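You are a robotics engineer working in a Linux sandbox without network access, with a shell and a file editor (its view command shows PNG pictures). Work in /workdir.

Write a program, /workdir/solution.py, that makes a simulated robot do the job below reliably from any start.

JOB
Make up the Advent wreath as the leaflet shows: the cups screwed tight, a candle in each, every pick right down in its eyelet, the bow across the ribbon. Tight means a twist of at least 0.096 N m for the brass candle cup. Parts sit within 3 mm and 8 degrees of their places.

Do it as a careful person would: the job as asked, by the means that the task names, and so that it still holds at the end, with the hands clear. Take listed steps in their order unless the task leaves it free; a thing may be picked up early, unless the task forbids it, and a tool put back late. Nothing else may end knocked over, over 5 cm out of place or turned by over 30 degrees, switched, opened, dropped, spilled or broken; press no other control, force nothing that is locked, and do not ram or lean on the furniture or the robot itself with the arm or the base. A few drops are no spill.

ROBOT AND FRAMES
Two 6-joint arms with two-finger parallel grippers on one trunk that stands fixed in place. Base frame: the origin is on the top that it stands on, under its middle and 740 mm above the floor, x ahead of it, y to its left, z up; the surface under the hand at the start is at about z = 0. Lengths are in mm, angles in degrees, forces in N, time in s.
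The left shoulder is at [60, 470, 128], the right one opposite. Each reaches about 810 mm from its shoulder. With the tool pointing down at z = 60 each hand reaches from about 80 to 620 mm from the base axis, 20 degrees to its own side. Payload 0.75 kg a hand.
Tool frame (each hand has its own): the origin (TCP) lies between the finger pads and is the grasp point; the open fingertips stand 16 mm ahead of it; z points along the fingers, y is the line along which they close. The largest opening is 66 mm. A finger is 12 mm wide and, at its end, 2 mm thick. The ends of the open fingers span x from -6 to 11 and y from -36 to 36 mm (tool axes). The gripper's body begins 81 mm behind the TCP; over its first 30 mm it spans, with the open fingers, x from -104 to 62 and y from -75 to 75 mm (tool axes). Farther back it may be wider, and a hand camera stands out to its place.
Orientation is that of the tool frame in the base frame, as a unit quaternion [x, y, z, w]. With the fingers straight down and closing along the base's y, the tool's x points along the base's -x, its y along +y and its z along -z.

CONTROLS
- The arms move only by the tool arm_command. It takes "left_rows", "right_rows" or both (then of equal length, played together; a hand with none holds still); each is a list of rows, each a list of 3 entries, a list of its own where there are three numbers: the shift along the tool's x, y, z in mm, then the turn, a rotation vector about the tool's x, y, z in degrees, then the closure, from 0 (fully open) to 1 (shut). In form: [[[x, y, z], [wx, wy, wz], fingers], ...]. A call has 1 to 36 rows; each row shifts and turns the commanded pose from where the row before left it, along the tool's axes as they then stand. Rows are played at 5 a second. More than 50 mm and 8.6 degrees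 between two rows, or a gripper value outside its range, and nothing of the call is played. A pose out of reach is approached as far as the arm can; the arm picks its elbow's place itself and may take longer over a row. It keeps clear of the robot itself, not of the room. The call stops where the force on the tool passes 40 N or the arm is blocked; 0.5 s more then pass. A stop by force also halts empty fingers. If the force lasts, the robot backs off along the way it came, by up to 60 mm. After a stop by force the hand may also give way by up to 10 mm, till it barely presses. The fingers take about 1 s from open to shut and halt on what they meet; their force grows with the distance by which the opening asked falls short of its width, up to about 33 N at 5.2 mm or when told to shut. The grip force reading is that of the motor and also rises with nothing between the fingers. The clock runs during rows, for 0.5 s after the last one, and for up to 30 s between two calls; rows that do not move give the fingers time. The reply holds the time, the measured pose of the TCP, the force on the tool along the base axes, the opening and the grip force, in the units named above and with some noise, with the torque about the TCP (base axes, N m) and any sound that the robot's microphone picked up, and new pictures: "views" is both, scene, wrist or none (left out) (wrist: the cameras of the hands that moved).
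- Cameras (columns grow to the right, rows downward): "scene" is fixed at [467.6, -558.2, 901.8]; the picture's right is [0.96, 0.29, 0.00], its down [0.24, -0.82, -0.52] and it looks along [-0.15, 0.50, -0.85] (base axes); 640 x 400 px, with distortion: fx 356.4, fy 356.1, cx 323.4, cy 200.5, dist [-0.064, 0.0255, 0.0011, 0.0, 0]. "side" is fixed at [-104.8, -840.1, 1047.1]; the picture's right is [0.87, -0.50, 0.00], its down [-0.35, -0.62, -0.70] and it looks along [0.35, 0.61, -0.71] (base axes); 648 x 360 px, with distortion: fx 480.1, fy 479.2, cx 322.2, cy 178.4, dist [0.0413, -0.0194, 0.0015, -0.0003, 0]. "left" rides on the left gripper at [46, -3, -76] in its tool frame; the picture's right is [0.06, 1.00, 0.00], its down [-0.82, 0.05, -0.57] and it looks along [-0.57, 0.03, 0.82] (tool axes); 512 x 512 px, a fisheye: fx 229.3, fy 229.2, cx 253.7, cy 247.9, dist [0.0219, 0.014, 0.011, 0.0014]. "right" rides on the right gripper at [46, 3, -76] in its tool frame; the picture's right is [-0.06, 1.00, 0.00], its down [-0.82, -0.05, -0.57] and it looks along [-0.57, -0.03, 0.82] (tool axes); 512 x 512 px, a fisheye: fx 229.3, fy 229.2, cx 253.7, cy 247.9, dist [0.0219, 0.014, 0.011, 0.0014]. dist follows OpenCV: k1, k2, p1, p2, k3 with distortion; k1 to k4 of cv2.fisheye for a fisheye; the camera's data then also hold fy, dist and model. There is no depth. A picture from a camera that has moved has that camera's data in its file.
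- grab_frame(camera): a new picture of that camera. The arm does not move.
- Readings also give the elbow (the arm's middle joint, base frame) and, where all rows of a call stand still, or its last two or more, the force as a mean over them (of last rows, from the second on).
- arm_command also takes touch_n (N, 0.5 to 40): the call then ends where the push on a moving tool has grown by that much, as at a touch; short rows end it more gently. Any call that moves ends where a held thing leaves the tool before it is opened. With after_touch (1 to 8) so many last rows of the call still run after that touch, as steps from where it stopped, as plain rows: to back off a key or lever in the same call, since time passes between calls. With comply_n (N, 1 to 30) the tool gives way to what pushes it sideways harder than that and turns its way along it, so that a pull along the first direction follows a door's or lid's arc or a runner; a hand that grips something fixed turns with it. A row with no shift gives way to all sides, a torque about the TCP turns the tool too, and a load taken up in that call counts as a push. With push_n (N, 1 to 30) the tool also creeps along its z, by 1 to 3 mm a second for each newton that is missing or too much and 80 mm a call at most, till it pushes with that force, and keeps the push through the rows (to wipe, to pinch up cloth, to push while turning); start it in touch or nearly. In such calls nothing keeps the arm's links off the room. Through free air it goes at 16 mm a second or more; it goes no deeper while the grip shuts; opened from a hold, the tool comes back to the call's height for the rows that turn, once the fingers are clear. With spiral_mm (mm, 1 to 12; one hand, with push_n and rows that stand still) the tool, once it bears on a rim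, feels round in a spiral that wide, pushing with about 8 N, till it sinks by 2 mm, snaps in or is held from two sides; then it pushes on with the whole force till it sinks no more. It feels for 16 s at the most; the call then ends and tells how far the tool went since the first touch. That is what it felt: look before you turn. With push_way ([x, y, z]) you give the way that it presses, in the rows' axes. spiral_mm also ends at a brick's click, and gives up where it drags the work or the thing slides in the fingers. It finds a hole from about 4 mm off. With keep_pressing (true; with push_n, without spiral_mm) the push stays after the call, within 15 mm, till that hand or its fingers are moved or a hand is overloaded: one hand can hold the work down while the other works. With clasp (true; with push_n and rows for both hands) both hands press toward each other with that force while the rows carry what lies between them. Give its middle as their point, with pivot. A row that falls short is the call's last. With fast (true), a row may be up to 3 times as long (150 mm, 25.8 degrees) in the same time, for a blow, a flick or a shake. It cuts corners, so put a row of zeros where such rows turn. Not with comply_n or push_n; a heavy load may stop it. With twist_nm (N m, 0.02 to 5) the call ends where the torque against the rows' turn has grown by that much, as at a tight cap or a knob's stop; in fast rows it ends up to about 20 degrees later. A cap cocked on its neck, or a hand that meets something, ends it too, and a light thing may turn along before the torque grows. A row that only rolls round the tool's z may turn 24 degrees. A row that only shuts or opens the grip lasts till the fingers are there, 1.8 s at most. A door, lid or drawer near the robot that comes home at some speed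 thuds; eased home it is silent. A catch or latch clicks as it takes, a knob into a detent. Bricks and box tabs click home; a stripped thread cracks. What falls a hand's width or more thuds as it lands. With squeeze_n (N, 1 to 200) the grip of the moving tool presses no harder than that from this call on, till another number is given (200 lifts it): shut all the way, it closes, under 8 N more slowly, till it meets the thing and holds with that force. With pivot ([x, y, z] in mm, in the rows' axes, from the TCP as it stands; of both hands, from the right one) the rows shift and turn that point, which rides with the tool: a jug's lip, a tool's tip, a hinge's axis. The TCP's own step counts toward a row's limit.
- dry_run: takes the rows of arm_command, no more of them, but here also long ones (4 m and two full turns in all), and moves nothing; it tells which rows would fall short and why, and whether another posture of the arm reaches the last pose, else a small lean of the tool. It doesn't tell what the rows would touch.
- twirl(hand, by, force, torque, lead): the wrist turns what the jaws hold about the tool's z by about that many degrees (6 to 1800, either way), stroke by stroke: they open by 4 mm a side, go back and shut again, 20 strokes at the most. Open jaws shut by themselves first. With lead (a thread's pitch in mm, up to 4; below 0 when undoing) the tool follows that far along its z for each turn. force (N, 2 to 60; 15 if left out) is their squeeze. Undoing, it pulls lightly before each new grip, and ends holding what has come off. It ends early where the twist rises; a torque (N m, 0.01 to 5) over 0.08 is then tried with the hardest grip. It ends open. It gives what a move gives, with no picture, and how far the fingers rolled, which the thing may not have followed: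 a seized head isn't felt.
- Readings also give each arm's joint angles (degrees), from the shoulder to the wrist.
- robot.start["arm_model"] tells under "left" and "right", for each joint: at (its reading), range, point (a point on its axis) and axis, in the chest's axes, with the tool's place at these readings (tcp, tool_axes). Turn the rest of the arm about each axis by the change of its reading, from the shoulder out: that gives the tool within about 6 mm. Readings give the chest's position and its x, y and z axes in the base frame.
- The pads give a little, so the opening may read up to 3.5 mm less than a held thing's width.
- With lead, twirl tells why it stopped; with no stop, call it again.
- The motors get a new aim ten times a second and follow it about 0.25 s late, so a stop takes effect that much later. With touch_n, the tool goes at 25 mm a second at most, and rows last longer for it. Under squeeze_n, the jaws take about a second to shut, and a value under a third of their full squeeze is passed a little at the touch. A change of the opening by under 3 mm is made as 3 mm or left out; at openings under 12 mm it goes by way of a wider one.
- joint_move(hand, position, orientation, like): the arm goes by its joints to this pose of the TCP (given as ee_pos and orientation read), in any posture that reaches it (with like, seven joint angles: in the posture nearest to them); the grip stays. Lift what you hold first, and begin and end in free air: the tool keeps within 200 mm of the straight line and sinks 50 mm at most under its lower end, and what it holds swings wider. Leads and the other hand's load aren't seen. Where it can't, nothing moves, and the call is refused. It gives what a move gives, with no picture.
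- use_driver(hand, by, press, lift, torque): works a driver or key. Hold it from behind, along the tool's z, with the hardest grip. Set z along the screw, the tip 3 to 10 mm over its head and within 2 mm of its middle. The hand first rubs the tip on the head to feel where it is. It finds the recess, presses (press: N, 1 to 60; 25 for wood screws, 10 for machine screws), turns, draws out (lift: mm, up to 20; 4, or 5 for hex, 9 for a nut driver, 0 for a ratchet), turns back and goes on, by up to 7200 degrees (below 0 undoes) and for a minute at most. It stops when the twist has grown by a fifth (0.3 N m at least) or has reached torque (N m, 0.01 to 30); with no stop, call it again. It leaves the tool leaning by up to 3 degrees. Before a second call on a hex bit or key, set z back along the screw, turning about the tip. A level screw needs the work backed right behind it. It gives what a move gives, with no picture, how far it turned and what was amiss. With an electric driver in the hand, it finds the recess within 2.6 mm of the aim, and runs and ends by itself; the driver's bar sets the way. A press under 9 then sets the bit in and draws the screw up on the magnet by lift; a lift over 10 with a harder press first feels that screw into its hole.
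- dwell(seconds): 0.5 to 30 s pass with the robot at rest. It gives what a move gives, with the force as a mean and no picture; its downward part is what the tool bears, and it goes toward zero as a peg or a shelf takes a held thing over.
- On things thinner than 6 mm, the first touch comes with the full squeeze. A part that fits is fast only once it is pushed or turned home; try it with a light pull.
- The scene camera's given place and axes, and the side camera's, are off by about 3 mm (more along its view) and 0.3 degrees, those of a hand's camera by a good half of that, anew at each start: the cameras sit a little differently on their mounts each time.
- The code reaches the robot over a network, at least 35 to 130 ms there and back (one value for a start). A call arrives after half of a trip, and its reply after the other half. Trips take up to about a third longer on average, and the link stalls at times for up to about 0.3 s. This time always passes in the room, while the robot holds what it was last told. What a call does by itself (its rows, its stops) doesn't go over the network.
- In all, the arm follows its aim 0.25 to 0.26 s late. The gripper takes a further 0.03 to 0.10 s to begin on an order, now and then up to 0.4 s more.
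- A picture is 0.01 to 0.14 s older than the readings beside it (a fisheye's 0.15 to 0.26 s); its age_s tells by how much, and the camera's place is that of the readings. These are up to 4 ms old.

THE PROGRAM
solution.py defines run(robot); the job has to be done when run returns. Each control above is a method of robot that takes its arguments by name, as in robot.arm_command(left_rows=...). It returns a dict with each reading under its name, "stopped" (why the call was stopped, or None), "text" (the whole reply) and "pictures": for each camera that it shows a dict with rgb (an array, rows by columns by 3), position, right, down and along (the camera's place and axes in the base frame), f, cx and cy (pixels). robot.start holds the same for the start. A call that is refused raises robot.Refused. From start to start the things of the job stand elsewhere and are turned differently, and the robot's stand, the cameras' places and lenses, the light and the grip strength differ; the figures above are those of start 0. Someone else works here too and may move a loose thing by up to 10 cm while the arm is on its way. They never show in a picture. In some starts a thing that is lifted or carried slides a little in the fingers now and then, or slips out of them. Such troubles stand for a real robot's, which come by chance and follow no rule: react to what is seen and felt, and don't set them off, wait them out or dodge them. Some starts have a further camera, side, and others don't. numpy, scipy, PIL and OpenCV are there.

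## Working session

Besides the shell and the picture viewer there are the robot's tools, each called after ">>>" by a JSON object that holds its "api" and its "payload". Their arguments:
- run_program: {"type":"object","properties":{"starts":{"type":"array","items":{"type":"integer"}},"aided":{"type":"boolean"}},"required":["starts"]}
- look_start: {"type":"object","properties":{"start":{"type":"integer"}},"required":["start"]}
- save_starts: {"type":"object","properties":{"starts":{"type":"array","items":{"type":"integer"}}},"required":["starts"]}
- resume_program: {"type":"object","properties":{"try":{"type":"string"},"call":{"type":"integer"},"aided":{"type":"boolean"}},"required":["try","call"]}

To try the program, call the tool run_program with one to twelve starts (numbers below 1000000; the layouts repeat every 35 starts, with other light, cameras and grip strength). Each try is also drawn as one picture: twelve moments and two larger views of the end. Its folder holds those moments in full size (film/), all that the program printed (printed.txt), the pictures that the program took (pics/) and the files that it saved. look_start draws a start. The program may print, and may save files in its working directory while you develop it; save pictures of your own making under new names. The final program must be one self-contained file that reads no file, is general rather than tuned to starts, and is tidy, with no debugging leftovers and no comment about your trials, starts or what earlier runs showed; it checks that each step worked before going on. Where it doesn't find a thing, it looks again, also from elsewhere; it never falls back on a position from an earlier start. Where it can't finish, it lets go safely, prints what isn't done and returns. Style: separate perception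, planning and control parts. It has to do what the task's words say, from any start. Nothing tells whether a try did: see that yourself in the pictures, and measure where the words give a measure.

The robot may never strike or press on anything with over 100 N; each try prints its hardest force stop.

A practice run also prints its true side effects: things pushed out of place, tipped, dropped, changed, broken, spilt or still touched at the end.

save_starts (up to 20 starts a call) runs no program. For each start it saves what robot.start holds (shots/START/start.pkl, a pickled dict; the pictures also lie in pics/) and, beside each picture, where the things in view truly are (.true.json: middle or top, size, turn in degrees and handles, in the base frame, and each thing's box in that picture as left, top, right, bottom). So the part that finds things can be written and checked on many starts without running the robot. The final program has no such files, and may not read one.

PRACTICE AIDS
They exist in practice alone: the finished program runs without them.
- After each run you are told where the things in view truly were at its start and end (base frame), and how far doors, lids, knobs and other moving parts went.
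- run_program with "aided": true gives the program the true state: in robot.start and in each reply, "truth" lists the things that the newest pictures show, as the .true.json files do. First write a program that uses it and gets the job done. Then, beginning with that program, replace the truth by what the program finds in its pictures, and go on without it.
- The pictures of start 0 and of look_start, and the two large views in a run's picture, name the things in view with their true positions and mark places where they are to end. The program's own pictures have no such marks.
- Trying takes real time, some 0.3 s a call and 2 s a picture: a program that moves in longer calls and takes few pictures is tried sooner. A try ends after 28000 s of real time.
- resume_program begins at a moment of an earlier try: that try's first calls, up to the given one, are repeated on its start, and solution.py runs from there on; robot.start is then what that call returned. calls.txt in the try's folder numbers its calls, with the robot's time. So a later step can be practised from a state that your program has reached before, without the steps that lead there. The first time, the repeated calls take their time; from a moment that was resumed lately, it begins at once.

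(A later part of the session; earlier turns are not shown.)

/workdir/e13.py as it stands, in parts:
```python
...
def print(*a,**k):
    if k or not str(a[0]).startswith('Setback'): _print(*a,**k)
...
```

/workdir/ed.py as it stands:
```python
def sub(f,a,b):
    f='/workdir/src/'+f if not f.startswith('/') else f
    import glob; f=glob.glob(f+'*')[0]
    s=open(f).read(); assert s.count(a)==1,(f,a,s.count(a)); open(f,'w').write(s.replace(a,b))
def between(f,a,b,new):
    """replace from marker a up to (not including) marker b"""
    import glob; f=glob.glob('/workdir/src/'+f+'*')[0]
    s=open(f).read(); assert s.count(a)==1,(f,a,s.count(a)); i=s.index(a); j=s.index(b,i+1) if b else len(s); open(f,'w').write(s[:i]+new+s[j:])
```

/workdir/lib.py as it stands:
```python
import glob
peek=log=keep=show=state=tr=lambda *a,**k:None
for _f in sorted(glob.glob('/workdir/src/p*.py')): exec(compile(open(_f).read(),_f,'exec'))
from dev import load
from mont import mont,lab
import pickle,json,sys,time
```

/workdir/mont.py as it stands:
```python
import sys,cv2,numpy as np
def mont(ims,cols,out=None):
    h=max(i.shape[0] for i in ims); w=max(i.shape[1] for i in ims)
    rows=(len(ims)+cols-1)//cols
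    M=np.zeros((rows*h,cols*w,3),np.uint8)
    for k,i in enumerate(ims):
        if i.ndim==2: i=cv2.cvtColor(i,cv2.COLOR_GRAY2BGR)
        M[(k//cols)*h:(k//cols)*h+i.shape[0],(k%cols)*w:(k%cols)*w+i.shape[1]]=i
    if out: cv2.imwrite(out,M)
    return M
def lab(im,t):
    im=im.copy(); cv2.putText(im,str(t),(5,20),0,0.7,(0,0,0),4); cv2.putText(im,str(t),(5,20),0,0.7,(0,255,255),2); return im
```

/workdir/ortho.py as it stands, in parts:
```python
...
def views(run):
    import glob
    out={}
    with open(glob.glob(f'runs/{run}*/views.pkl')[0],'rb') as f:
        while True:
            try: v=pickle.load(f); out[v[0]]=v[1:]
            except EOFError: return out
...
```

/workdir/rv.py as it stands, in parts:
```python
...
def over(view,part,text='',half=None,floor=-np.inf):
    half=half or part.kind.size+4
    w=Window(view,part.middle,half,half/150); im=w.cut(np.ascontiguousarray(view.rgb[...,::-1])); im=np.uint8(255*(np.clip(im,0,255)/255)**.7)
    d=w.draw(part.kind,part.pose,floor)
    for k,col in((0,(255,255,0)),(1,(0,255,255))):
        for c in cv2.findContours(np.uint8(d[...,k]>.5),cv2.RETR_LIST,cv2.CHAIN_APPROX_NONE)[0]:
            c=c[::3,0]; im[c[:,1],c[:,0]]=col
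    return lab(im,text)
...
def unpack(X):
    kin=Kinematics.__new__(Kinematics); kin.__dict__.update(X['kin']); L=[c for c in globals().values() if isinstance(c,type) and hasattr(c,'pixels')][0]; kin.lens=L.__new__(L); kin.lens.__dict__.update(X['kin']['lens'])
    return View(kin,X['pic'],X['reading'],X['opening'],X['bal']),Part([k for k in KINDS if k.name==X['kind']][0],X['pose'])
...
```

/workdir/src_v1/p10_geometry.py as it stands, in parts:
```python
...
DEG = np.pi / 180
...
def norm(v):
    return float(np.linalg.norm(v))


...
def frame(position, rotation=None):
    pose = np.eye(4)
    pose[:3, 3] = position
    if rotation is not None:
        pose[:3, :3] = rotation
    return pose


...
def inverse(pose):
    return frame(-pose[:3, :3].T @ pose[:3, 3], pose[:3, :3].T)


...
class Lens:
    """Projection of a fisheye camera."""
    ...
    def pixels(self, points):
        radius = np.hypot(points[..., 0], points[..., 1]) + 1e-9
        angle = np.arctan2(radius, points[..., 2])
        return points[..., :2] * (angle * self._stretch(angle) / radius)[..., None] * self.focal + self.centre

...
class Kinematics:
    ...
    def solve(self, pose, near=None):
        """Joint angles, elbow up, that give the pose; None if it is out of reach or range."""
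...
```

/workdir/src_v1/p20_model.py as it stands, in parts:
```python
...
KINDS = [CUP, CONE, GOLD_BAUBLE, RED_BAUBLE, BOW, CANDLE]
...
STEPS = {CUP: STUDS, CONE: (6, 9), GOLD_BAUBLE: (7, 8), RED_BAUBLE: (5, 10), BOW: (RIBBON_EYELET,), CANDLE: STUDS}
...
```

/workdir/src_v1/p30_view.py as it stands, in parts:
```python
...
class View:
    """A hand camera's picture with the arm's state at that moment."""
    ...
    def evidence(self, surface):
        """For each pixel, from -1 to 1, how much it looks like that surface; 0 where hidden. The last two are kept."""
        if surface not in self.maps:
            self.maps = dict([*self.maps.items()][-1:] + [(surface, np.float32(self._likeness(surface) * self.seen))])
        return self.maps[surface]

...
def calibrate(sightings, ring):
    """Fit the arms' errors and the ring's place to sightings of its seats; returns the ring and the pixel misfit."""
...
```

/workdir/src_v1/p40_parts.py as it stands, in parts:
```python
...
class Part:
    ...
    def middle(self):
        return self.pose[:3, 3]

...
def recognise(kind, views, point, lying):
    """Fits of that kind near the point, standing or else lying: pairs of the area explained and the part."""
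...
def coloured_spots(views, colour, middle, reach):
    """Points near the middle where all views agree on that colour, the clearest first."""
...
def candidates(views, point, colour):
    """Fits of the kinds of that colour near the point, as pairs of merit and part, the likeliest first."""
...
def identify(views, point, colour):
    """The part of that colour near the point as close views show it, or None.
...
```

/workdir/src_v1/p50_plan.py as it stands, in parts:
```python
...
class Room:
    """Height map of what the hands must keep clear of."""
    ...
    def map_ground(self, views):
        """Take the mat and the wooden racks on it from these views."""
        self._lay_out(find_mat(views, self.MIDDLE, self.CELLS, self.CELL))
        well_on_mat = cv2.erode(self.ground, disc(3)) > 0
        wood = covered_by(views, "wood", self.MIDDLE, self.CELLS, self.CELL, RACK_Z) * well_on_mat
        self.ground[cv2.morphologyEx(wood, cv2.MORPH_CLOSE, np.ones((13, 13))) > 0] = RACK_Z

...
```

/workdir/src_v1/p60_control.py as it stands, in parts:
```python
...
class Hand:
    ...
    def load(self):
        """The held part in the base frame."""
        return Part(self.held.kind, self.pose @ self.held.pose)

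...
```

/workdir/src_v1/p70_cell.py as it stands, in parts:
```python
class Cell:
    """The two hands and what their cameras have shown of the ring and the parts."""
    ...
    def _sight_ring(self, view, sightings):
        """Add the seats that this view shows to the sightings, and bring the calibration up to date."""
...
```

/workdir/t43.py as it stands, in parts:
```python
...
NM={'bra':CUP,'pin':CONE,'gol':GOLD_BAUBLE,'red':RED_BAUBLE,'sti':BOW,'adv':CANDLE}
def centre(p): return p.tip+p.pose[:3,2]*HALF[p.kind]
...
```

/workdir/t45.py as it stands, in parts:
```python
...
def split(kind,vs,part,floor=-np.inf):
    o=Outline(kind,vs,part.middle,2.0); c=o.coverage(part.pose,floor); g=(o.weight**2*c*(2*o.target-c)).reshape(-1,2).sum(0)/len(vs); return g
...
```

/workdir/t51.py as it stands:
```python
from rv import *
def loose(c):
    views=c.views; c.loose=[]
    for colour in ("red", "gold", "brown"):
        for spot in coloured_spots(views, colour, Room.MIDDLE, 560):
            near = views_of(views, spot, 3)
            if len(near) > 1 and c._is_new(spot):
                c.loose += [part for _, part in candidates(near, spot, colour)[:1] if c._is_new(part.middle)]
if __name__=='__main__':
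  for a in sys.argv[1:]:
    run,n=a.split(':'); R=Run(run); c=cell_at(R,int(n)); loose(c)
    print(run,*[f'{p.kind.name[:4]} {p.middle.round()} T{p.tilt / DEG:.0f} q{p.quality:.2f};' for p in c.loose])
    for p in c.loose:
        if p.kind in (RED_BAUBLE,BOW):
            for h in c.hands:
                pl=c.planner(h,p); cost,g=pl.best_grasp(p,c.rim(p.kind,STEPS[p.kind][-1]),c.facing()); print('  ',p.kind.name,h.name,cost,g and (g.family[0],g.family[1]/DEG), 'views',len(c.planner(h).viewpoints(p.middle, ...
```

>>> {"api": "run_program", "payload": {"starts": [153,157,159,160,168,169,170,171,174,164]}}

```text
start 153: the program ran to its end; ended at 2223 s after 1413 calls; force stops 0; side effects: none; picture: runs/026_start153/film.png
truly, at the start (base frame, mm): fir ring middle [373.0, 0.0, 32.0], turned -88.0 degrees; advent candle middle [450.0, 183.0, 63.0], turned -88.0 degrees; advent candle middle [449.0, 243.0, 63.0], turned -88.0 degrees; advent candle middle [447.0, 303.0, 63.0], turned -88.0 degrees; advent candle middle [445.0, 363.0, 63.0], turned -88.0 degrees; red bauble pick middle [442.0, -187.0, 40.0], turned -88.0 degrees; pine cone pick middle [444.0, -267.0, 45.0], turned -88.0 degrees; gold bauble pick middle [447.0, -347.0, 40.0], turned -88.0 degrees; gold bauble pick middle [352.0, -190.0, 40.0], turned -88.0 degrees; red bauble pick middle [355.0, -270.0, 40.0], turned -88.0 degrees; pine cone pick middle [392.0, -331.0, 43.0], turned -120.0 degrees; stiff bow pick middle [207.0, -294.0, 30.0], turned 147.0 degrees; brass candle cup middle [355.0, 200.0, 28.0], turned -88.0 degrees; brass candle cup middle [328.0, 291.0, 28.0], turned 119.0 degrees; brass candle cup middle [153.0, 268.0, 16.0], turned 148.0 degrees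; brass candle cup middle [208.0, 365.0, 28.0], turned -174.0 degrees
truly, at the end (base frame, mm): fir ring middle [369.0, -5.0, 32.0], turned -90.0 degrees; advent candle middle [300.0, -73.0, 107.0], turned -141.0 degrees; advent candle middle [434.0, -72.0, 107.0], turned 134.0 degrees; advent candle middle [433.0, 62.0, 107.0], turned -119.0 degrees; advent candle middle [299.0, 61.0, 107.0], turned -145.0 degrees; red bauble pick middle [343.0, -97.0, 52.0], turned -73.0 degrees; pine cone pick middle [392.0, -97.0, 57.0], turned -70.0 degrees; gold bauble pick middle [458.0, 20.0, 52.0], turned -27.0 degrees; gold bauble pick middle [459.0, -29.0, 52.0], turned -87.0 degrees; red bauble pick middle [342.0, 86.0, 52.0], turned -76.0 degrees; pine cone pick middle [391.0, 87.0, 57.0], turned -95.0 degrees; stiff bow pick middle [272.0, -6.0, 44.0], turned -89.0 degrees; brass candle cup middle [300.0, -73.0, 60.0], turned -98.0 degrees; brass candle cup middle [434.0, -72.0, 60.0], turned 77.0 degrees; brass candle cup middle [433.0, 62.0, 60.0], turned 177.0 degrees; brass candle cup middle [299.0, 61.0, 60.0], turned 155.0 degrees
The wreath is made up.

start 157: the program ran to its end; ended at 2297 s after 1416 calls; force stops 0; side effects: none; picture: runs/026_start157/film.png
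truly, at the start (base frame, mm): fir ring middle [316.0, -10.0, 32.0], turned -84.0 degrees; advent candle middle [378.0, 178.0, 63.0], turned -84.0 degrees; advent candle middle [371.0, 237.0, 63.0], turned -84.0 degrees; advent candle middle [364.0, 297.0, 63.0], turned -84.0 degrees; advent candle middle [357.0, 356.0, 63.0], turned -84.0 degrees; red bauble pick middle [399.0, -192.0, 40.0], turned -84.0 degrees; pine cone pick middle [408.0, -272.0, 45.0], turned -84.0 degrees; gold bauble pick middle [426.0, -374.0, 38.0], turned -108.0 degrees; gold bauble pick middle [282.0, -183.0, 38.0], turned 130.0 degrees; red bauble pick middle [319.0, -282.0, 40.0], turned -84.0 degrees; pine cone pick middle [328.0, -361.0, 45.0], turned -84.0 degrees; stiff bow pick middle [136.0, -243.0, 18.0], turned -145.0 degrees; brass candle cup middle [322.0, 201.0, 28.0], turned 118.0 degrees; brass candle cup middle [287.0, 321.0, 28.0], turned 41.0 degrees; brass candle cup middle [164.0, 212.0, 28.0], turned 142.0 degrees; brass candle cup middle [73.0, 279.0, 16.0], turned -100.0 degrees
truly, at the end (base frame, mm): fir ring middle [312.0, -13.0, 32.0], turned -83.0 degrees; advent candle middle [252.0, -88.0, 107.0], turned -99.0 degrees; advent candle middle [385.0, -71.0, 107.0], turned -136.0 degrees; advent candle middle [369.0, 62.0, 107.0], turned -127.0 degrees; advent candle middle [236.0, 46.0, 107.0], turned -149.0 degrees; red bauble pick middle [297.0, -107.0, 52.0], turned -57.0 degrees; pine cone pick middle [346.0, -101.0, 57.0], turned -63.0 degrees; gold bauble pick middle [398.0, 23.0, 52.0], turned -48.0 degrees; gold bauble pick middle [404.0, -26.0, 52.0], turned 149.0 degrees; red bauble pick middle [275.0, 75.0, 52.0], turned -82.0 degrees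; pine cone pick middle [324.0, 81.0, 57.0], turned -83.0 degrees; stiff bow pick middle [216.0, -24.0, 44.0], turned -83.0 degrees; brass candle cup middle [252.0, -88.0, 60.0], turned 69.0 degrees; brass candle cup middle [369.0, 62.0, 60.0], turned -1.0 degrees; brass candle cup middle [385.0, -71.0, 60.0], turned 168.0 degrees; brass candle cup middle [235.0, 46.0, 60.0], turned -73.0 degrees
The wreath is made up.

start 159: the program ran to its end; ended at 3987 s after 2097 calls; force stops 0; side effects: none; picture: runs/026_start159/film.png
truly, at the start (base frame, mm): fir ring middle [364.0, 20.0, 32.0], turned -90.0 degrees; advent candle middle [445.0, 201.0, 63.0], turned -90.0 degrees; advent candle middle [445.0, 261.0, 63.0], turned -90.0 degrees; advent candle middle [444.0, 321.0, 63.0], turned -90.0 degrees; advent candle middle [443.0, 381.0, 63.0], turned -90.0 degrees; red bauble pick middle [460.0, -178.0, 38.0], turned -64.0 degrees; pine cone pick middle [429.0, -249.0, 45.0], turned -90.0 degrees; gold bauble pick middle [429.0, -329.0, 40.0], turned -90.0 degrees; gold bauble pick middle [338.0, -170.0, 40.0], turned -90.0 degrees; red bauble pick middle [339.0, -250.0, 40.0], turned -90.0 degrees; pine cone pick middle [320.0, -305.0, 44.0], turned 54.0 degrees; stiff bow pick middle [263.0, -231.0, 32.0], turned 175.0 degrees; brass candle cup middle [298.0, 195.0, 28.0], turned -120.0 degrees; brass candle cup middle [385.0, 277.0, 28.0], turned -39.0 degrees; brass candle cup middle [202.0, 241.0, 28.0], turned -17.0 degrees; brass candle cup middle [212.0, 320.0, 28.0], turned 112.0 degrees
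truly, at the end (base frame, mm): fir ring middle [357.0, 21.0, 32.0], turned -91.0 degrees; advent candle middle [445.0, 201.0, 63.0], turned -90.0 degrees; advent candle middle [445.0, 261.0, 63.0], turned -90.0 degrees; advent candle middle [444.0, 321.0, 63.0], turned -90.0 degrees; advent candle middle [444.0, 381.0, 63.0], turned -90.0 degrees; red bauble pick middle [328.0, -71.0, 52.0], turned -35.0 degrees; pine cone pick middle [377.0, -72.0, 57.0], turned -79.0 degrees; gold bauble pick middle [447.0, 43.0, 52.0], turned -48.0 degrees; gold bauble pick middle [446.0, -6.0, 52.0], turned -90.0 degrees; red bauble pick middle [339.0, -250.0, 40.0], turned -99.0 degrees; pine cone pick middle [382.0, 112.0, 57.0], turned 131.0 degrees; stiff bow pick middle [264.0, -232.0, 32.0], turned 176.0 degrees; brass candle cup middle [286.0, -45.0, 60.0], turned -164.0 degrees; brass candle cup middle [421.0, -48.0, 60.0], turned -79.0 degrees; brass candle cup middle [423.0, 86.0, 60.0], turned -17.0 degrees; brass candle cup middle [289.0, 89.0, 60.0], turned 100.0 degrees
Setback: no red bauble is to be seen.
Setback: no red bauble is to be seen.
Setback: no red bauble is to be seen.
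Setback: no red bauble is to be seen.
Setback: no red bauble is to be seen.
Giving up: the red bauble could not be fitted.
Not done: red bauble, bow, candle, candle, candle, candle.

start 160: the program ran to its end; ended at 2414 s after 1524 calls; force stops 0; side effects: none; picture: runs/026_start160/film.png
truly, at the start (base frame, mm): fir ring middle [385.0, -64.0, 32.0], turned -89.0 degrees; advent candle middle [464.0, 118.0, 63.0], turned -89.0 degrees; advent candle middle [463.0, 178.0, 63.0], turned -89.0 degrees; advent candle middle [462.0, 238.0, 63.0], turned -89.0 degrees; advent candle middle [460.0, 298.0, 63.0], turned -89.0 degrees; red bauble pick middle [451.0, -252.0, 40.0], turned -89.0 degrees; pine cone pick middle [453.0, -332.0, 45.0], turned -89.0 degrees; gold bauble pick middle [454.0, -412.0, 40.0], turned -89.0 degrees; gold bauble pick middle [361.0, -254.0, 40.0], turned -89.0 degrees; red bauble pick middle [363.0, -334.0, 40.0], turned -89.0 degrees; pine cone pick middle [364.0, -414.0, 45.0], turned -89.0 degrees; stiff bow pick middle [191.0, -354.0, 18.0], turned -171.0 degrees; brass candle cup middle [355.0, 115.0, 28.0], turned 9.0 degrees; brass candle cup middle [407.0, 272.0, 28.0], turned 45.0 degrees; brass candle cup middle [300.0, 178.0, 28.0], turned 176.0 degrees; brass candle cup middle [224.0, 308.0, 28.0], turned 2.0 degrees
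truly, at the end (base frame, mm): fir ring middle [387.0, -74.0, 32.0], turned -93.0 degrees; advent candle middle [314.0, -137.0, 107.0], turned -138.0 degrees; advent candle middle [448.0, -144.0, 107.0], turned 144.0 degrees; advent candle middle [455.0, -10.0, 107.0], turned -135.0 degrees; advent candle middle [321.0, -3.0, 107.0], turned -127.0 degrees; red bauble pick middle [355.0, -163.0, 52.0], turned -150.0 degrees; pine cone pick middle [404.0, -166.0, 57.0], turned -58.0 degrees; gold bauble pick middle [478.0, -54.0, 52.0], turned -31.0 degrees; gold bauble pick middle [475.0, -103.0, 52.0], turned -91.0 degrees; red bauble pick middle [365.0, 20.0, 52.0], turned -50.0 degrees; pine cone pick middle [414.0, 17.0, 57.0], turned -30.0 degrees; stiff bow pick middle [290.0, -68.0, 44.0], turned -93.0 degrees; brass candle cup middle [314.0, -137.0, 60.0], turned -18.0 degrees; brass candle cup middle [455.0, -10.0, 60.0], turned -25.0 degrees; brass candle cup middle [448.0, -144.0, 60.0], turned 133.0 degrees; brass candle cup middle [321.0, -3.0, 60.0], turned -17.0 degrees
Setback: the cup is not between the fingers.
The wreath is made up.

start 168: the program ran to its end; ended at 2226 s after 1424 calls; force stops 0; side effects: none; picture: runs/026_start168/film.png
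truly, at the start (base frame, mm): fir ring middle [329.0, -55.0, 32.0], turned -86.0 degrees; advent candle middle [399.0, 131.0, 63.0], turned -86.0 degrees; advent candle middle [395.0, 191.0, 63.0], turned -86.0 degrees; advent candle middle [390.0, 250.0, 63.0], turned -86.0 degrees; advent candle middle [386.0, 310.0, 63.0], turned -86.0 degrees; red bauble pick middle [406.0, -240.0, 40.0], turned -86.0 degrees; pine cone pick middle [412.0, -320.0, 45.0], turned -86.0 degrees; gold bauble pick middle [381.0, -404.0, 38.0], turned -163.0 degrees; gold bauble pick middle [316.0, -246.0, 40.0], turned -86.0 degrees; red bauble pick middle [322.0, -326.0, 40.0], turned -86.0 degrees; pine cone pick middle [328.0, -406.0, 45.0], turned -86.0 degrees; stiff bow pick middle [157.0, -303.0, 18.0], turned -95.0 degrees; brass candle cup middle [303.0, 144.0, 28.0], turned -86.0 degrees; brass candle cup middle [292.0, 256.0, 28.0], turned -55.0 degrees; brass candle cup middle [113.0, 159.0, 17.0], turned -120.0 degrees; brass candle cup middle [123.0, 298.0, 28.0], turned 145.0 degrees
truly, at the end (base frame, mm): fir ring middle [330.0, -52.0, 32.0], turned -89.0 degrees; advent candle middle [262.0, -121.0, 107.0], turned 170.0 degrees; advent candle middle [396.0, -118.0, 107.0], turned 163.0 degrees; advent candle middle [394.0, 16.0, 107.0], turned -136.0 degrees; advent candle middle [259.0, 14.0, 107.0], turned -129.0 degrees; red bauble pick middle [305.0, -145.0, 52.0], turned -71.0 degrees; pine cone pick middle [354.0, -144.0, 57.0], turned -65.0 degrees; gold bauble pick middle [419.0, -26.0, 52.0], turned -117.0 degrees; gold bauble pick middle [420.0, -75.0, 52.0], turned -76.0 degrees; red bauble pick middle [302.0, 39.0, 52.0], turned -54.0 degrees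; pine cone pick middle [351.0, 40.0, 57.0], turned -76.0 degrees; stiff bow pick middle [233.0, -54.0, 44.0], turned -89.0 degrees; brass candle cup middle [262.0, -121.0, 60.0], turned -116.0 degrees; brass candle cup middle [394.0, 16.0, 60.0], turned -83.0 degrees; brass candle cup middle [396.0, -118.0, 60.0], turned -174.0 degrees; brass candle cup middle [259.0, 14.0, 60.0], turned 149.0 degrees
The wreath is made up.

start 169: the program ran to its end; ended at 2188 s after 1369 calls; force stops 0; side effects: none; picture: runs/026_start169/film.png
truly, at the start (base frame, mm): fir ring middle [379.0, -28.0, 32.0], turned -85.0 degrees; advent candle middle [447.0, 158.0, 63.0], turned -85.0 degrees; advent candle middle [442.0, 218.0, 63.0], turned -85.0 degrees; advent candle middle [437.0, 278.0, 63.0], turned -85.0 degrees; advent candle middle [432.0, 338.0, 63.0], turned -85.0 degrees; red bauble pick middle [457.0, -212.0, 40.0], turned -85.0 degrees; pine cone pick middle [463.0, -292.0, 45.0], turned -85.0 degrees; gold bauble pick middle [433.0, -379.0, 38.0], turned -106.0 degrees; gold bauble pick middle [367.0, -219.0, 40.0], turned -85.0 degrees; red bauble pick middle [373.0, -299.0, 40.0], turned -85.0 degrees; pine cone pick middle [380.0, -379.0, 45.0], turned -85.0 degrees; stiff bow pick middle [284.0, -332.0, 30.0], turned -172.0 degrees; brass candle cup middle [298.0, 137.0, 28.0], turned -119.0 degrees; brass candle cup middle [323.0, 311.0, 28.0], turned 165.0 degrees; brass candle cup middle [153.0, 176.0, 16.0], turned 96.0 degrees; brass candle cup middle [238.0, 333.0, 28.0], turned 153.0 degrees
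truly, at the end (base frame, mm): fir ring middle [383.0, -24.0, 32.0], turned -90.0 degrees; advent candle middle [314.0, -91.0, 107.0], turned -146.0 degrees; advent candle middle [448.0, -91.0, 107.0], turned 139.0 degrees; advent candle middle [448.0, 43.0, 107.0], turned -122.0 degrees; advent candle middle [314.0, 44.0, 107.0], turned -138.0 degrees; red bauble pick middle [357.0, -115.0, 52.0], turned -114.0 degrees; pine cone pick middle [406.0, -115.0, 57.0], turned -61.0 degrees; gold bauble pick middle [473.0, 1.0, 52.0], turned -34.0 degrees; gold bauble pick middle [473.0, -48.0, 52.0], turned -63.0 degrees; red bauble pick middle [357.0, 68.0, 52.0], turned -65.0 degrees; pine cone pick middle [406.0, 68.0, 57.0], turned -78.0 degrees; stiff bow pick middle [286.0, -23.0, 44.0], turned -89.0 degrees; brass candle cup middle [314.0, -91.0, 60.0], turned -130.0 degrees; brass candle cup middle [448.0, 44.0, 60.0], turned 146.0 degrees; brass candle cup middle [448.0, -91.0, 60.0], turned 62.0 degrees; brass candle cup middle [314.0, 44.0, 60.0], turned 114.0 degrees
The wreath is made up.

start 170: the program ran to its end; ended at 2424 s after 1539 calls; force stops 0; side effects: none; picture: runs/026_start170/film.png
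truly, at the start (base frame, mm): fir ring middle [370.0, -59.0, 32.0], turned -89.0 degrees; advent candle middle [450.0, 122.0, 63.0], turned -89.0 degrees; advent candle middle [449.0, 182.0, 63.0], turned -89.0 degrees; advent candle middle [448.0, 242.0, 63.0], turned -89.0 degrees; advent candle middle [447.0, 302.0, 63.0], turned -89.0 degrees; red bauble pick middle [436.0, -248.0, 40.0], turned -89.0 degrees; pine cone pick middle [437.0, -328.0, 45.0], turned -89.0 degrees; gold bauble pick middle [437.0, -433.0, 38.0], turned -57.0 degrees; gold bauble pick middle [301.0, -236.0, 38.0], turned 118.0 degrees; red bauble pick middle [347.0, -329.0, 40.0], turned -89.0 degrees; pine cone pick middle [348.0, -409.0, 45.0], turned -89.0 degrees; stiff bow pick middle [166.0, -343.0, 18.0], turned -161.0 degrees; brass candle cup middle [354.0, 141.0, 28.0], turned -89.0 degrees; brass candle cup middle [380.0, 216.0, 28.0], turned -155.0 degrees; brass candle cup middle [198.0, 170.0, 28.0], turned -113.0 degrees; brass candle cup middle [254.0, 311.0, 28.0], turned 56.0 degrees
truly, at the end (base frame, mm): fir ring middle [366.0, -57.0, 32.0], turned -89.0 degrees; advent candle middle [298.0, -125.0, 107.0], turned -94.0 degrees; advent candle middle [296.0, 10.0, 107.0], turned -105.0 degrees; advent candle middle [432.0, -123.0, 107.0], turned 74.0 degrees; advent candle middle [431.0, 11.0, 107.0], turned -104.0 degrees; red bauble pick middle [341.0, -149.0, 52.0], turned -70.0 degrees; pine cone pick middle [390.0, -148.0, 57.0], turned -65.0 degrees; gold bauble pick middle [456.0, -31.0, 52.0], turned 5.0 degrees; gold bauble pick middle [456.0, -80.0, 52.0], turned 118.0 degrees; red bauble pick middle [339.0, 35.0, 52.0], turned -88.0 degrees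; pine cone pick middle [388.0, 35.0, 57.0], turned -78.0 degrees; stiff bow pick middle [269.0, -57.0, 44.0], turned -89.0 degrees; brass candle cup middle [298.0, -125.0, 60.0], turned -129.0 degrees; brass candle cup middle [432.0, -123.0, 60.0], turned 93.0 degrees; brass candle cup middle [431.0, 11.0, 60.0], turned -160.0 degrees; brass candle cup middle [296.0, 10.0, 60.0], turned 35.0 degrees
Setback: the seat for the cup is not to be seen.
The wreath is made up.

start 171: the program ran to its end; ended at 2211 s after 1459 calls; force stops 0; side effects: none; picture: runs/026_start171/film.png
truly, at the start (base frame, mm): fir ring middle [377.0, -19.0, 32.0], turned -91.0 degrees; advent candle middle [464.0, 159.0, 63.0], turned -91.0 degrees; advent candle middle [465.0, 219.0, 63.0], turned -91.0 degrees; advent candle middle [466.0, 279.0, 63.0], turned -91.0 degrees; advent candle middle [467.0, 339.0, 63.0], turned -91.0 degrees; red bauble pick middle [436.0, -210.0, 40.0], turned -91.0 degrees; pine cone pick middle [434.0, -290.0, 45.0], turned -91.0 degrees; gold bauble pick middle [454.0, -398.0, 38.0], turned 177.0 degrees; gold bauble pick middle [318.0, -189.0, 38.0], turned -131.0 degrees; red bauble pick middle [344.0, -288.0, 40.0], turned -91.0 degrees; pine cone pick middle [342.0, -368.0, 45.0], turned -91.0 degrees; stiff bow pick middle [196.0, -242.0, 30.0], turned -31.0 degrees; brass candle cup middle [332.0, 167.0, 28.0], turned 88.0 degrees; brass candle cup middle [340.0, 283.0, 28.0], turned -32.0 degrees; brass candle cup middle [257.0, 183.0, 28.0], turned 48.0 degrees; brass candle cup middle [208.0, 348.0, 28.0], turned 15.0 degrees
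truly, at the end (base frame, mm): fir ring middle [377.0, -18.0, 32.0], turned -92.0 degrees; advent candle middle [304.0, -82.0, 107.0], turned -143.0 degrees; advent candle middle [439.0, -88.0, 107.0], turned 141.0 degrees; advent candle middle [445.0, 46.0, 107.0], turned -127.0 degrees; advent candle middle [310.0, 52.0, 107.0], turned -138.0 degrees; red bauble pick middle [346.0, -109.0, 52.0], turned -134.0 degrees; pine cone pick middle [396.0, -111.0, 57.0], turned -72.0 degrees; gold bauble pick middle [468.0, 3.0, 52.0], turned -124.0 degrees; gold bauble pick middle [466.0, -47.0, 52.0], turned -143.0 degrees; red bauble pick middle [354.0, 74.0, 52.0], turned -107.0 degrees; pine cone pick middle [403.0, 73.0, 57.0], turned -121.0 degrees; stiff bow pick middle [280.0, -14.0, 44.0], turned 87.0 degrees; brass candle cup middle [305.0, -82.0, 60.0], turned 73.0 degrees; brass candle cup middle [445.0, 46.0, 60.0], turned -46.0 degrees; brass candle cup middle [439.0, -88.0, 60.0], turned 14.0 degrees; brass candle cup middle [310.0, 52.0, 60.0], turned 6.0 degrees
The wreath is made up.

start 174: the program ran to its end; ended at 2316 s after 1456 calls; force stops 0; side effects: none; picture: runs/026_start174/film.png
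truly, at the start (base frame, mm): fir ring middle [369.0, -59.0, 32.0], turned -93.0 degrees; advent candle middle [462.0, 116.0, 63.0], turned -93.0 degrees; advent candle middle [465.0, 176.0, 63.0], turned -93.0 degrees; advent candle middle [469.0, 236.0, 63.0], turned -93.0 degrees; advent candle middle [472.0, 296.0, 63.0], turned -93.0 degrees; red bauble pick middle [445.0, -276.0, 38.0], turned 114.0 degrees; pine cone pick middle [417.0, -332.0, 45.0], turned -93.0 degrees; gold bauble pick middle [413.0, -412.0, 40.0], turned -93.0 degrees; gold bauble pick middle [332.0, -247.0, 40.0], turned -93.0 degrees; red bauble pick middle [327.0, -327.0, 40.0], turned -93.0 degrees; pine cone pick middle [358.0, -384.0, 43.0], turned -153.0 degrees; stiff bow pick middle [238.0, -323.0, 32.0], turned 178.0 degrees; brass candle cup middle [400.0, 129.0, 28.0], turned -69.0 degrees; brass candle cup middle [355.0, 208.0, 28.0], turned -14.0 degrees; brass candle cup middle [255.0, 174.0, 28.0], turned -147.0 degrees; brass candle cup middle [209.0, 281.0, 28.0], turned -137.0 degrees
truly, at the end (base frame, mm): fir ring middle [367.0, -52.0, 32.0], turned -94.0 degrees; advent candle middle [293.0, -115.0, 107.0], turned -165.0 degrees; advent candle middle [427.0, -124.0, 107.0], turned 122.0 degrees; advent candle middle [436.0, 10.0, 107.0], turned -126.0 degrees; advent candle middle [302.0, 19.0, 107.0], turned -137.0 degrees; red bauble pick middle [334.0, -142.0, 52.0], turned 126.0 degrees; pine cone pick middle [383.0, -145.0, 57.0], turned -88.0 degrees; gold bauble pick middle [458.0, -34.0, 52.0], turned -34.0 degrees; gold bauble pick middle [455.0, -83.0, 52.0], turned -97.0 degrees; red bauble pick middle [347.0, 41.0, 52.0], turned -66.0 degrees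; pine cone pick middle [396.0, 38.0, 57.0], turned -179.0 degrees; stiff bow pick middle [270.0, -46.0, 44.0], turned 87.0 degrees; brass candle cup middle [293.0, -115.0, 60.0], turned -109.0 degrees; brass candle cup middle [437.0, 10.0, 60.0], turned -40.0 degrees; brass candle cup middle [427.0, -124.0, 60.0], turned -152.0 degrees; brass candle cup middle [302.0, 19.0, 60.0], turned -140.0 degrees
Setback: the cup is not between the fingers.
The wreath is made up.

start 164: the program ran to its end; ended at 2789 s after 1723 calls; force stops 0; side effects: none; picture: runs/026_start164/film.png
truly, at the start (base frame, mm): fir ring middle [344.0, -10.0, 32.0], turned -91.0 degrees; advent candle middle [430.0, 169.0, 63.0], turned -91.0 degrees; advent candle middle [431.0, 229.0, 63.0], turned -91.0 degrees; advent candle middle [432.0, 289.0, 63.0], turned -91.0 degrees; advent candle middle [433.0, 349.0, 63.0], turned -91.0 degrees; red bauble pick middle [425.0, -208.0, 39.0], turned 32.0 degrees; pine cone pick middle [402.0, -281.0, 45.0], turned -91.0 degrees; gold bauble pick middle [383.0, -381.0, 39.0], turned -144.0 degrees; gold bauble pick middle [314.0, -199.0, 40.0], turned -91.0 degrees; red bauble pick middle [312.0, -279.0, 40.0], turned -91.0 degrees; pine cone pick middle [286.0, -339.0, 43.0], turned 166.0 degrees; stiff bow pick middle [163.0, -239.0, 30.0], turned 142.0 degrees; brass candle cup middle [355.0, 182.0, 28.0], turned 144.0 degrees; brass candle cup middle [335.0, 325.0, 28.0], turned -87.0 degrees; brass candle cup middle [149.0, 212.0, 20.0], turned 63.0 degrees; brass candle cup middle [201.0, 305.0, 28.0], turned -102.0 degrees
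truly, at the end (base frame, mm): fir ring middle [347.0, -10.0, 32.0], turned -92.0 degrees; advent candle middle [275.0, -75.0, 107.0], turned -164.0 degrees; advent candle middle [410.0, -79.0, 107.0], turned -144.0 degrees; advent candle middle [413.0, 55.0, 107.0], turned -141.0 degrees; advent candle middle [279.0, 59.0, 107.0], turned -132.0 degrees; red bauble pick middle [318.0, -101.0, 52.0], turned 100.0 degrees; pine cone pick middle [366.0, -103.0, 57.0], turned -62.0 degrees; gold bauble pick middle [437.0, 12.0, 52.0], turned -18.0 degrees; gold bauble pick middle [435.0, -38.0, 52.0], turned -100.0 degrees; red bauble pick middle [323.0, 82.0, 52.0], turned -107.0 degrees; pine cone pick middle [371.0, 80.0, 57.0], turned 160.0 degrees; stiff bow pick middle [249.0, -8.0, 44.0], turned 87.0 degrees; brass candle cup middle [275.0, -76.0, 60.0], turned 110.0 degrees; brass candle cup middle [413.0, 55.0, 60.0], turned -104.0 degrees; brass candle cup middle [410.0, -79.0, 60.0], turned 139.0 degrees; brass candle cup middle [279.0, 59.0, 60.0], turned -106.0 degrees
Setback: the gold bauble is not between the fingers.
Setback: the right arm stopped in row 2 (right hand): the held thing left the tool; the commanded pose is now the measured one.
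Setback: the gold bauble is not between the fingers.
The wreath is made up.
```

```bash
cd /workdir
ls runs/026_start159; ls runs/026_start159/pics | wc -l; ls runs/026_start159/pics | tail -4; tail -3 runs/026_start159/calls.txt | cut -c1-200; cat runs/026_start159/pics/$(ls runs/026_start159/pics | grep json | tail -1) | cut -c1-700
```

```text
calls.txt
film
film.png
pics
printed.txt
solution.py
1088
997_right.json
997_right.png
999_right.json
999_right.png
2095 3984.8 s joint_move
2096 3985.8 s arm_command
2097 3986.7 s arm_command
{"position": [517.8, -376.5, 138.2], "right": [-0.5131, -0.8579, 0.0287], "down": [-0.7204, 0.4485, 0.529], "along": [-0.4667, 0.2507, -0.8481], "f": 229.3, "cx": 253.7, "cy": 247.9, "fy": 229.2, "dist": [0.0219, 0.014, 0.011, 0.0014], "model": "fisheye", "age_s": 0.192}
```

```bash
cd /workdir && cat > pv.py <<'EOF'
# pv.py run x,y,z first-last maxdist [n]: crops of a clean run's pictures aimed at a point (reported camera poses)
from lib import *
import glob
run=sys.argv[1]; P=np.array(eval(sys.argv[2]),float); a,b=map(int,sys.argv[3].split('-')); ims=[]
for f in sorted(glob.glob(f'runs/{run}/pics/*.json'),key=lambda f:int(f.split('/')[-1].split('_')[0])):
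    n=int(f.split('/')[-1].split('_')[0]); j=json.load(open(f))
    if not a<=n<=b or j.get('model')!='fisheye' or norm(P-j['position'])>float(sys.argv[4]): continue
    u=Lens(j).pixels((P-j['position'])@np.column_stack([j['right'],j['down'],j['along']])); im=cv2.imread(f[:-4]+'png')
    ims.append(lab(cv2.resize(cv2.getRectSubPix(im,(200,200),tuple(u)),(300,300)),str(n)))
N=int(sys.argv[5]) if len(sys.argv)>5 else 10
mont(ims[:N],min(5,len(ims)),'v/a.png'); print(len(ims))
EOF
python pv.py 026_start159 339,-250,50 1150-1500 200
```

```text
20
```

View /workdir/v/a.png

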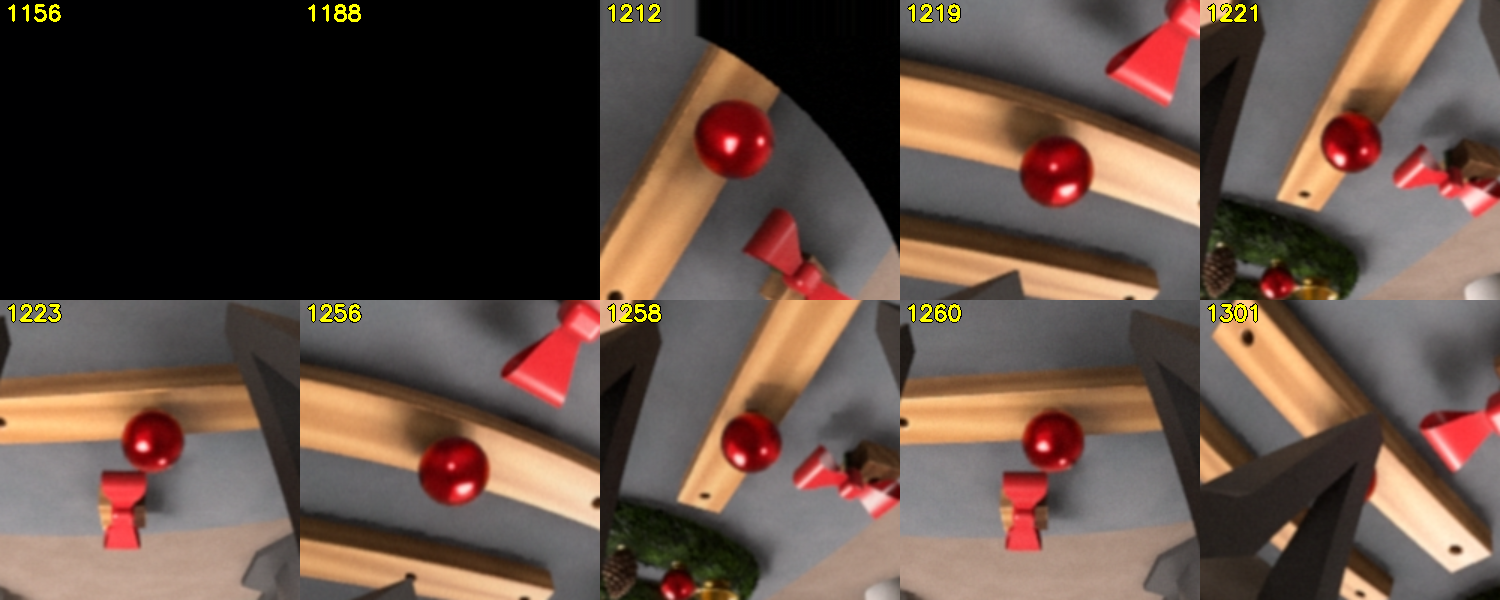

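>>> {"api": "save_starts", "payload": {"starts": [159,170,164,160,174]}}

```text
shots/159: start.pkl, pics/000_scene.true.json, pics/000_right.true.json, pics/000_left.true.json, pics/000_side.true.json
shots/170: start.pkl, pics/000_scene.true.json, pics/000_right.true.json, pics/000_left.true.json, pics/000_side.true.json
shots/164: start.pkl, pics/000_scene.true.json, pics/000_right.true.json, pics/000_left.true.json, pics/000_side.true.json
shots/160: start.pkl, pics/000_scene.true.json, pics/000_right.true.json, pics/000_left.true.json, pics/000_side.true.json
shots/174: start.pkl, pics/000_scene.true.json, pics/000_right.true.json, pics/000_left.true.json, pics/000_side.true.json
```

```bash
cd /workdir && cat > cv_.py <<'EOF'
# rebuild views of a CLEAN run from its pictures (needs save_starts)
from t51 import *
import lib
class Clean:
    def __init__(s,run):
        s.dir=f'/workdir/runs/{run}/pics/'
        class Rb: start=pickle.load(open('/workdir/shots/%s/start.pkl'%run.split('start')[1],'rb'))
        s.c=c=Cell(Rb); s.N={int(f.split('_')[0]):f.split('_')[1][:-5] for f in os.listdir(s.dir) if f.endswith('t.json') and int(f.split('_')[0])}; s.order=sorted(s.N)
        c.ring,S=np.r_[Room.MIDDLE,0.],[]
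        for h in c.hands: c._sight_ring(c.view(h,Rb.start['pictures'][h.name]),S)
        for n in s.order[:12]: c._sight_ring(s.view(n),S)
        c.ring,m=calibrate(S,c.ring); c.room=Room(c.ring,[h.kin.shoulder for h in c.hands])
    def view(s,n,opening=66):
        h=s.c.hands[s.N[n]=='right']; f=s.dir+'%03d_%s.'%(n,h.name); j=json.load(open(f+'json')); j['rgb']=cv2.imread(f+'png')[...,::-1]
        tool=frame(j['position'],Rotation.from_matrix(np.column_stack([j['right'],j['down'],j['along']])).as_matrix())@inverse(h.kin.nominal_mount)
        v=View(h.kin,j,h.kin.solve(tool),opening,s.c.balance[h.name]); v.n=n; return v
    def survey(s,last):
        s.c.views=[s.view(n) for n in [n for n in s.order if n<=last][-14:]]; s.c.room.map_ground(s.c.views); loose(s.c); print(*map(desc,s.c.loose))
def desc(p): return p and f'{p.kind.name[:4]} {p.middle.round()} T{p.tilt / DEG:.0f} q{p.quality:.2f} e{p.on_edges:.2f};'
import os
EOF
cat > t57.py <<'EOF'
from cv_ import *
C=Clean('026_start159'); c=C.c; print([(n,C.N[n][0]) for n in C.order if 1210<n<1345])
C.survey(C.order[25])
c.mounted=[(k,s) for k,ss in STEPS.items() for s in ss][:9]; c.ring=np.r_[355,21,179*DEG]
C.survey(1253)
vs=[C.view(n) for n in (1256,1258,1260)]; P=np.array([339,-250,50.])
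print(coloured_spots(vs,'red',P,28))
for m,p in candidates(vs,P,'red')[:8]: print(round(m),desc(p))
f=identify(vs,P,'red'); print(desc(f)); mont([over(v,f) for v in vs]+[np.uint8(cv2.resize(v.evidence('red'),(300,300))[...,None].repeat(3,2)*127+128) for v in vs],6,'v/a.png')
EOF
python t57.py | cut -c1-900
```

```text
[(1212, 'r'), (1216, 'r'), (1219, 'r'), (1221, 'r'), (1223, 'r'), (1226, 'l'), (1228, 'l'), (1230, 'l'), (1232, 'l'), (1234, 'l'), (1236, 'l'), (1238, 'l'), (1241, 'r'), (1243, 'r'), (1245, 'r'), (1247, 'r'), (1249, 'r'), (1251, 'r'), (1253, 'r'), (1256, 'r'), (1258, 'r'), (1260, 'r'), (1265, 'l'), (1267, 'l'), (1269, 'l'), (1271, 'l'), (1273, 'l'), (1275, 'l'), (1277, 'l'), (1279, 'l'), (1281, 'l'), (1283, 'l'), (1286, 'r'), (1288, 'r'), (1290, 'r'), (1292, 'r'), (1294, 'r'), (1296, 'r'), (1298, 'r'), (1301, 'r'), (1304, 'r'), (1307, 'r'), (1310, 'r'), (1312, 'r'), (1314, 'r'), (1317, 'l'), (1319, 'l'), (1321, 'l'), (1323, 'l'), (1325, 'l'), (1327, 'l'), (1329, 'l'), (1332, 'r'), (1334, 'r'), (1336, 'r'), (1338, 'r'), (1340, 'r'), (1342, 'r'), (1344, 'r')]
red  [ 456. -178.   49.] T0 q0.80 e1.00; cand [437. 383.  63.] T0 q0.83 e1.00; cand [437. 323.  62.] T0 q0.81 e1.00; cand [439. 263.  63.] T0 q0.80 e1.00; cand [ 296. -239.   45.] T97 q0.47 e1.00; cand [440. 203.  61.] T0 q0.83 e1.00; bow [ 230. -511.   94.] T95 q0.46 e1.00; cup [379. 277.  28.] T0 q0.87 e1.00; cup [195. 240.  26.] T0 q0.85 e1.00; cup [293. 195.  26.] T0 q0.83 e1.00; cup [206. 320.  30.] T0 q0.75 e1.00; gold [ 336. -170.   48.] T0 q0.75 e1.00; gold [ 423. -329.   45.] T0 q0.75 e1.00; pine [ 316. -304.   51.] T0 q0.66 e1.00; pine [ 424. -248.   49.] T0 q0.61 e1.00;
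cand [439. 263.  61.] T0 q0.85 e1.00; cand [440. 202.  62.] T0 q0.82 e1.00; cand [438. 322.  63.] T0 q0.77 e1.00; cand [438. 361.  73.] T79 q0.52 e1.00; red  [ 334. -249.   49.] T0 q0.72 e1.00; bow [ 260. -232.   42.] T16 q0.76 e1.00;
[array([ 331. , -250. ,   50.1])]
869 cand [ 293. -240.   49.] T91 q0.52 e1.00;
834 cand [ 301. -241.   48.] T89 q0.48 e1.00;
833 cand [ 293. -240.   49.] T88 q0.49 e1.00;
707 bow [ 311. -243.   49.] T15 q0.53 e1.00;
691 bow [ 311. -243.   50.] T162 q0.50 e1.00;
689 bow [ 311. -243.   49.] T0 q0.50 e1.00;
684 bow [ 311. -243.   50.] T160 q0.50 e1.00;
683 bow [ 311. -243.   50.] T0 q0.50 e1.00;
cand [ 295. -241.   55.] T85 q0.57 e0.20;
```

View /workdir/v/a.png

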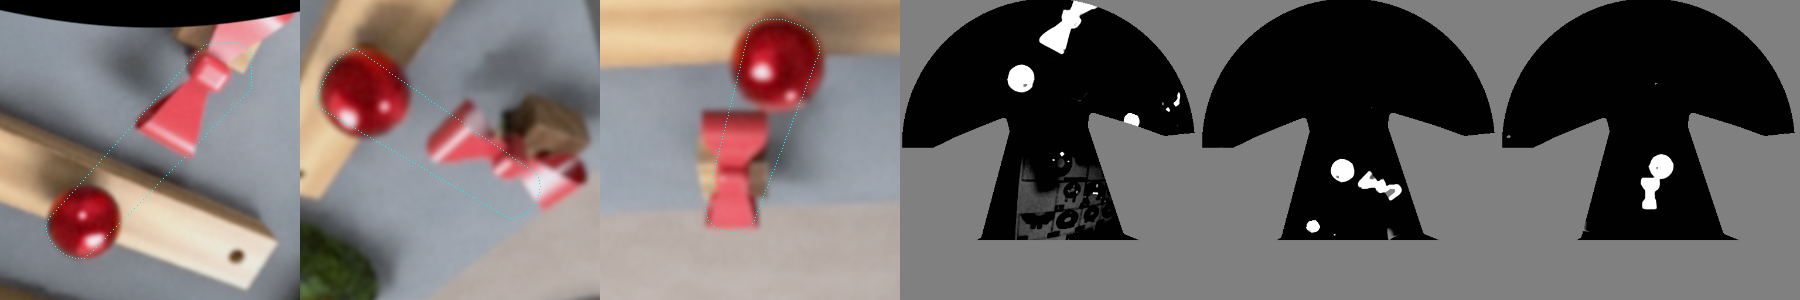

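```bash
cd /workdir && cat > t58.py <<'EOF'
# survey regression: t58.py 0|1
from t51 import *
from t43 import NM,centre
tot=[0,0,0]
for run,T,X in pickle.load(open('cache/surv.pkl','rb'))[int(sys.argv[1])::2]:
    c=Cell.__new__(Cell); r=[t for t in T if t['name']=='fir ring'][0]; c.ring=np.r_[r['centre'][:2],(r['yaw']-90)*DEG]; c.views=[unpack(x)[0] for x in X]; c.mounted=[]
    c.room=Room(c.ring,[c.views[0].kin.shoulder,c.views[-1].kin.shoulder]); c.room.map_ground(c.views); loose(c); T=[t for t in T if t['name'][:3] in NM]
    ok=lambda p,t:p.kind is NM[t['name'][:3]] and norm(centre(p)-t['centre'])<25
    miss=[(t['name'][:4],t['centre']) for t in T if not any(ok(p,t) for p in c.loose)]; extra=[f'{p.kind.name[:4]} {p.middle.round()} T{p.tilt / DEG:.0f} q{p.quality:.2f}' for p in c.loose if not any(ok(p,t) for t in T)]
    if miss or extra: print(run,'miss',*miss,'extra',*extra)
EOF
cat > /tmp/e.py <<'EOF'
from ed import *
between('p40','def candidates(','def identify(','''def candidates(views, point, colour):
    """Fits of the kinds of that colour near the point, as pairs of merit and part, the likeliest first.

    A large kind can cover two neighbours at once, so the area explained is weighted by how cleanly the kind fits.
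    """
    found = []
    for kind in [kind for kind in KINDS if kind.colour == colour]:
        fits = [(0.97 * gain - 15 if lying and kind.round else gain - 5 * lying, part)
                for lying in (False, True) for gain, part in recognise(kind, views, point, lying) if part.quality > 0.45]
        found += [(merit * max(fits, key=rating)[1].quality ** 2, part) for merit, part in fits]
    return sorted(found, key=rating, reverse=True)


''')
EOF
PYTHONPATH=. python /tmp/e.py; python t57.py | tail -n +2 | cut -c1-700 | sed 's/ e1.00//g' | sed -n '1,5p;$p'; (timeout 500 python t58.py 0 > v/s1.txt 2>&1 &  timeout 500 python t58.py 1 > v/s2.txt 2>&1; wait); cat v/s1.txt v/s2.txt | cut -c1-260
```

```text
red  [ 456. -178.   49.] T0 q0.80; cand [437. 383.  63.] T0 q0.83; cand [437. 323.  62.] T0 q0.81; cand [439. 263.  63.] T0 q0.80; red  [ 334. -250.   51.] T0 q0.72; cand [440. 203.  61.] T0 q0.83; bow [ 260. -231.   43.] T0 q0.80; bow [ 230. -511.   94.] T95 q0.46; cup [379. 277.  28.] T0 q0.87; cup [195. 240.  26.] T0 q0.85; cup [293. 195.  26.] T0 q0.83; cup [206. 320.  30.] T0 q0.75; gold [ 336. -170.   48.] T0 q0.75; gold [ 423. -329.   45.] T0 q0.75; pine [ 316. -304.   51.] T0 q0.66; pine [ 424. -248.   49.] T0 q0.61;
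cand [439. 263.  61.] T0 q0.85; cand [440. 202.  62.] T0 q0.82; cand [438. 322.  63.] T0 q0.77; bow [437. 382.  70.] T92 q0.72; red  [ 334. -249.   49.] T0 q0.72; bow [ 260. -232.   42.] T16 q0.76;
[array([ 331. , -250. ,   50.1])]
326 red  [ 333. -250.   52.] T0 q0.77;
326 red  [ 333. -250.   52.] T0 q0.77;
red  [ 333. -249.   47.] T0 q0.79 e0.49;
022_start7 miss ('adve', [469.0, 156.0, 63.0]) extra cand [472. 156.  88.] T6 q0.68
024_start102 miss ('adve', [432.0, 215.0, 63.0]) extra bow [436. 213.  77.] T88 q0.60
024_start73 miss extra bow [ 211. -549.   92.] T97 q0.51
```

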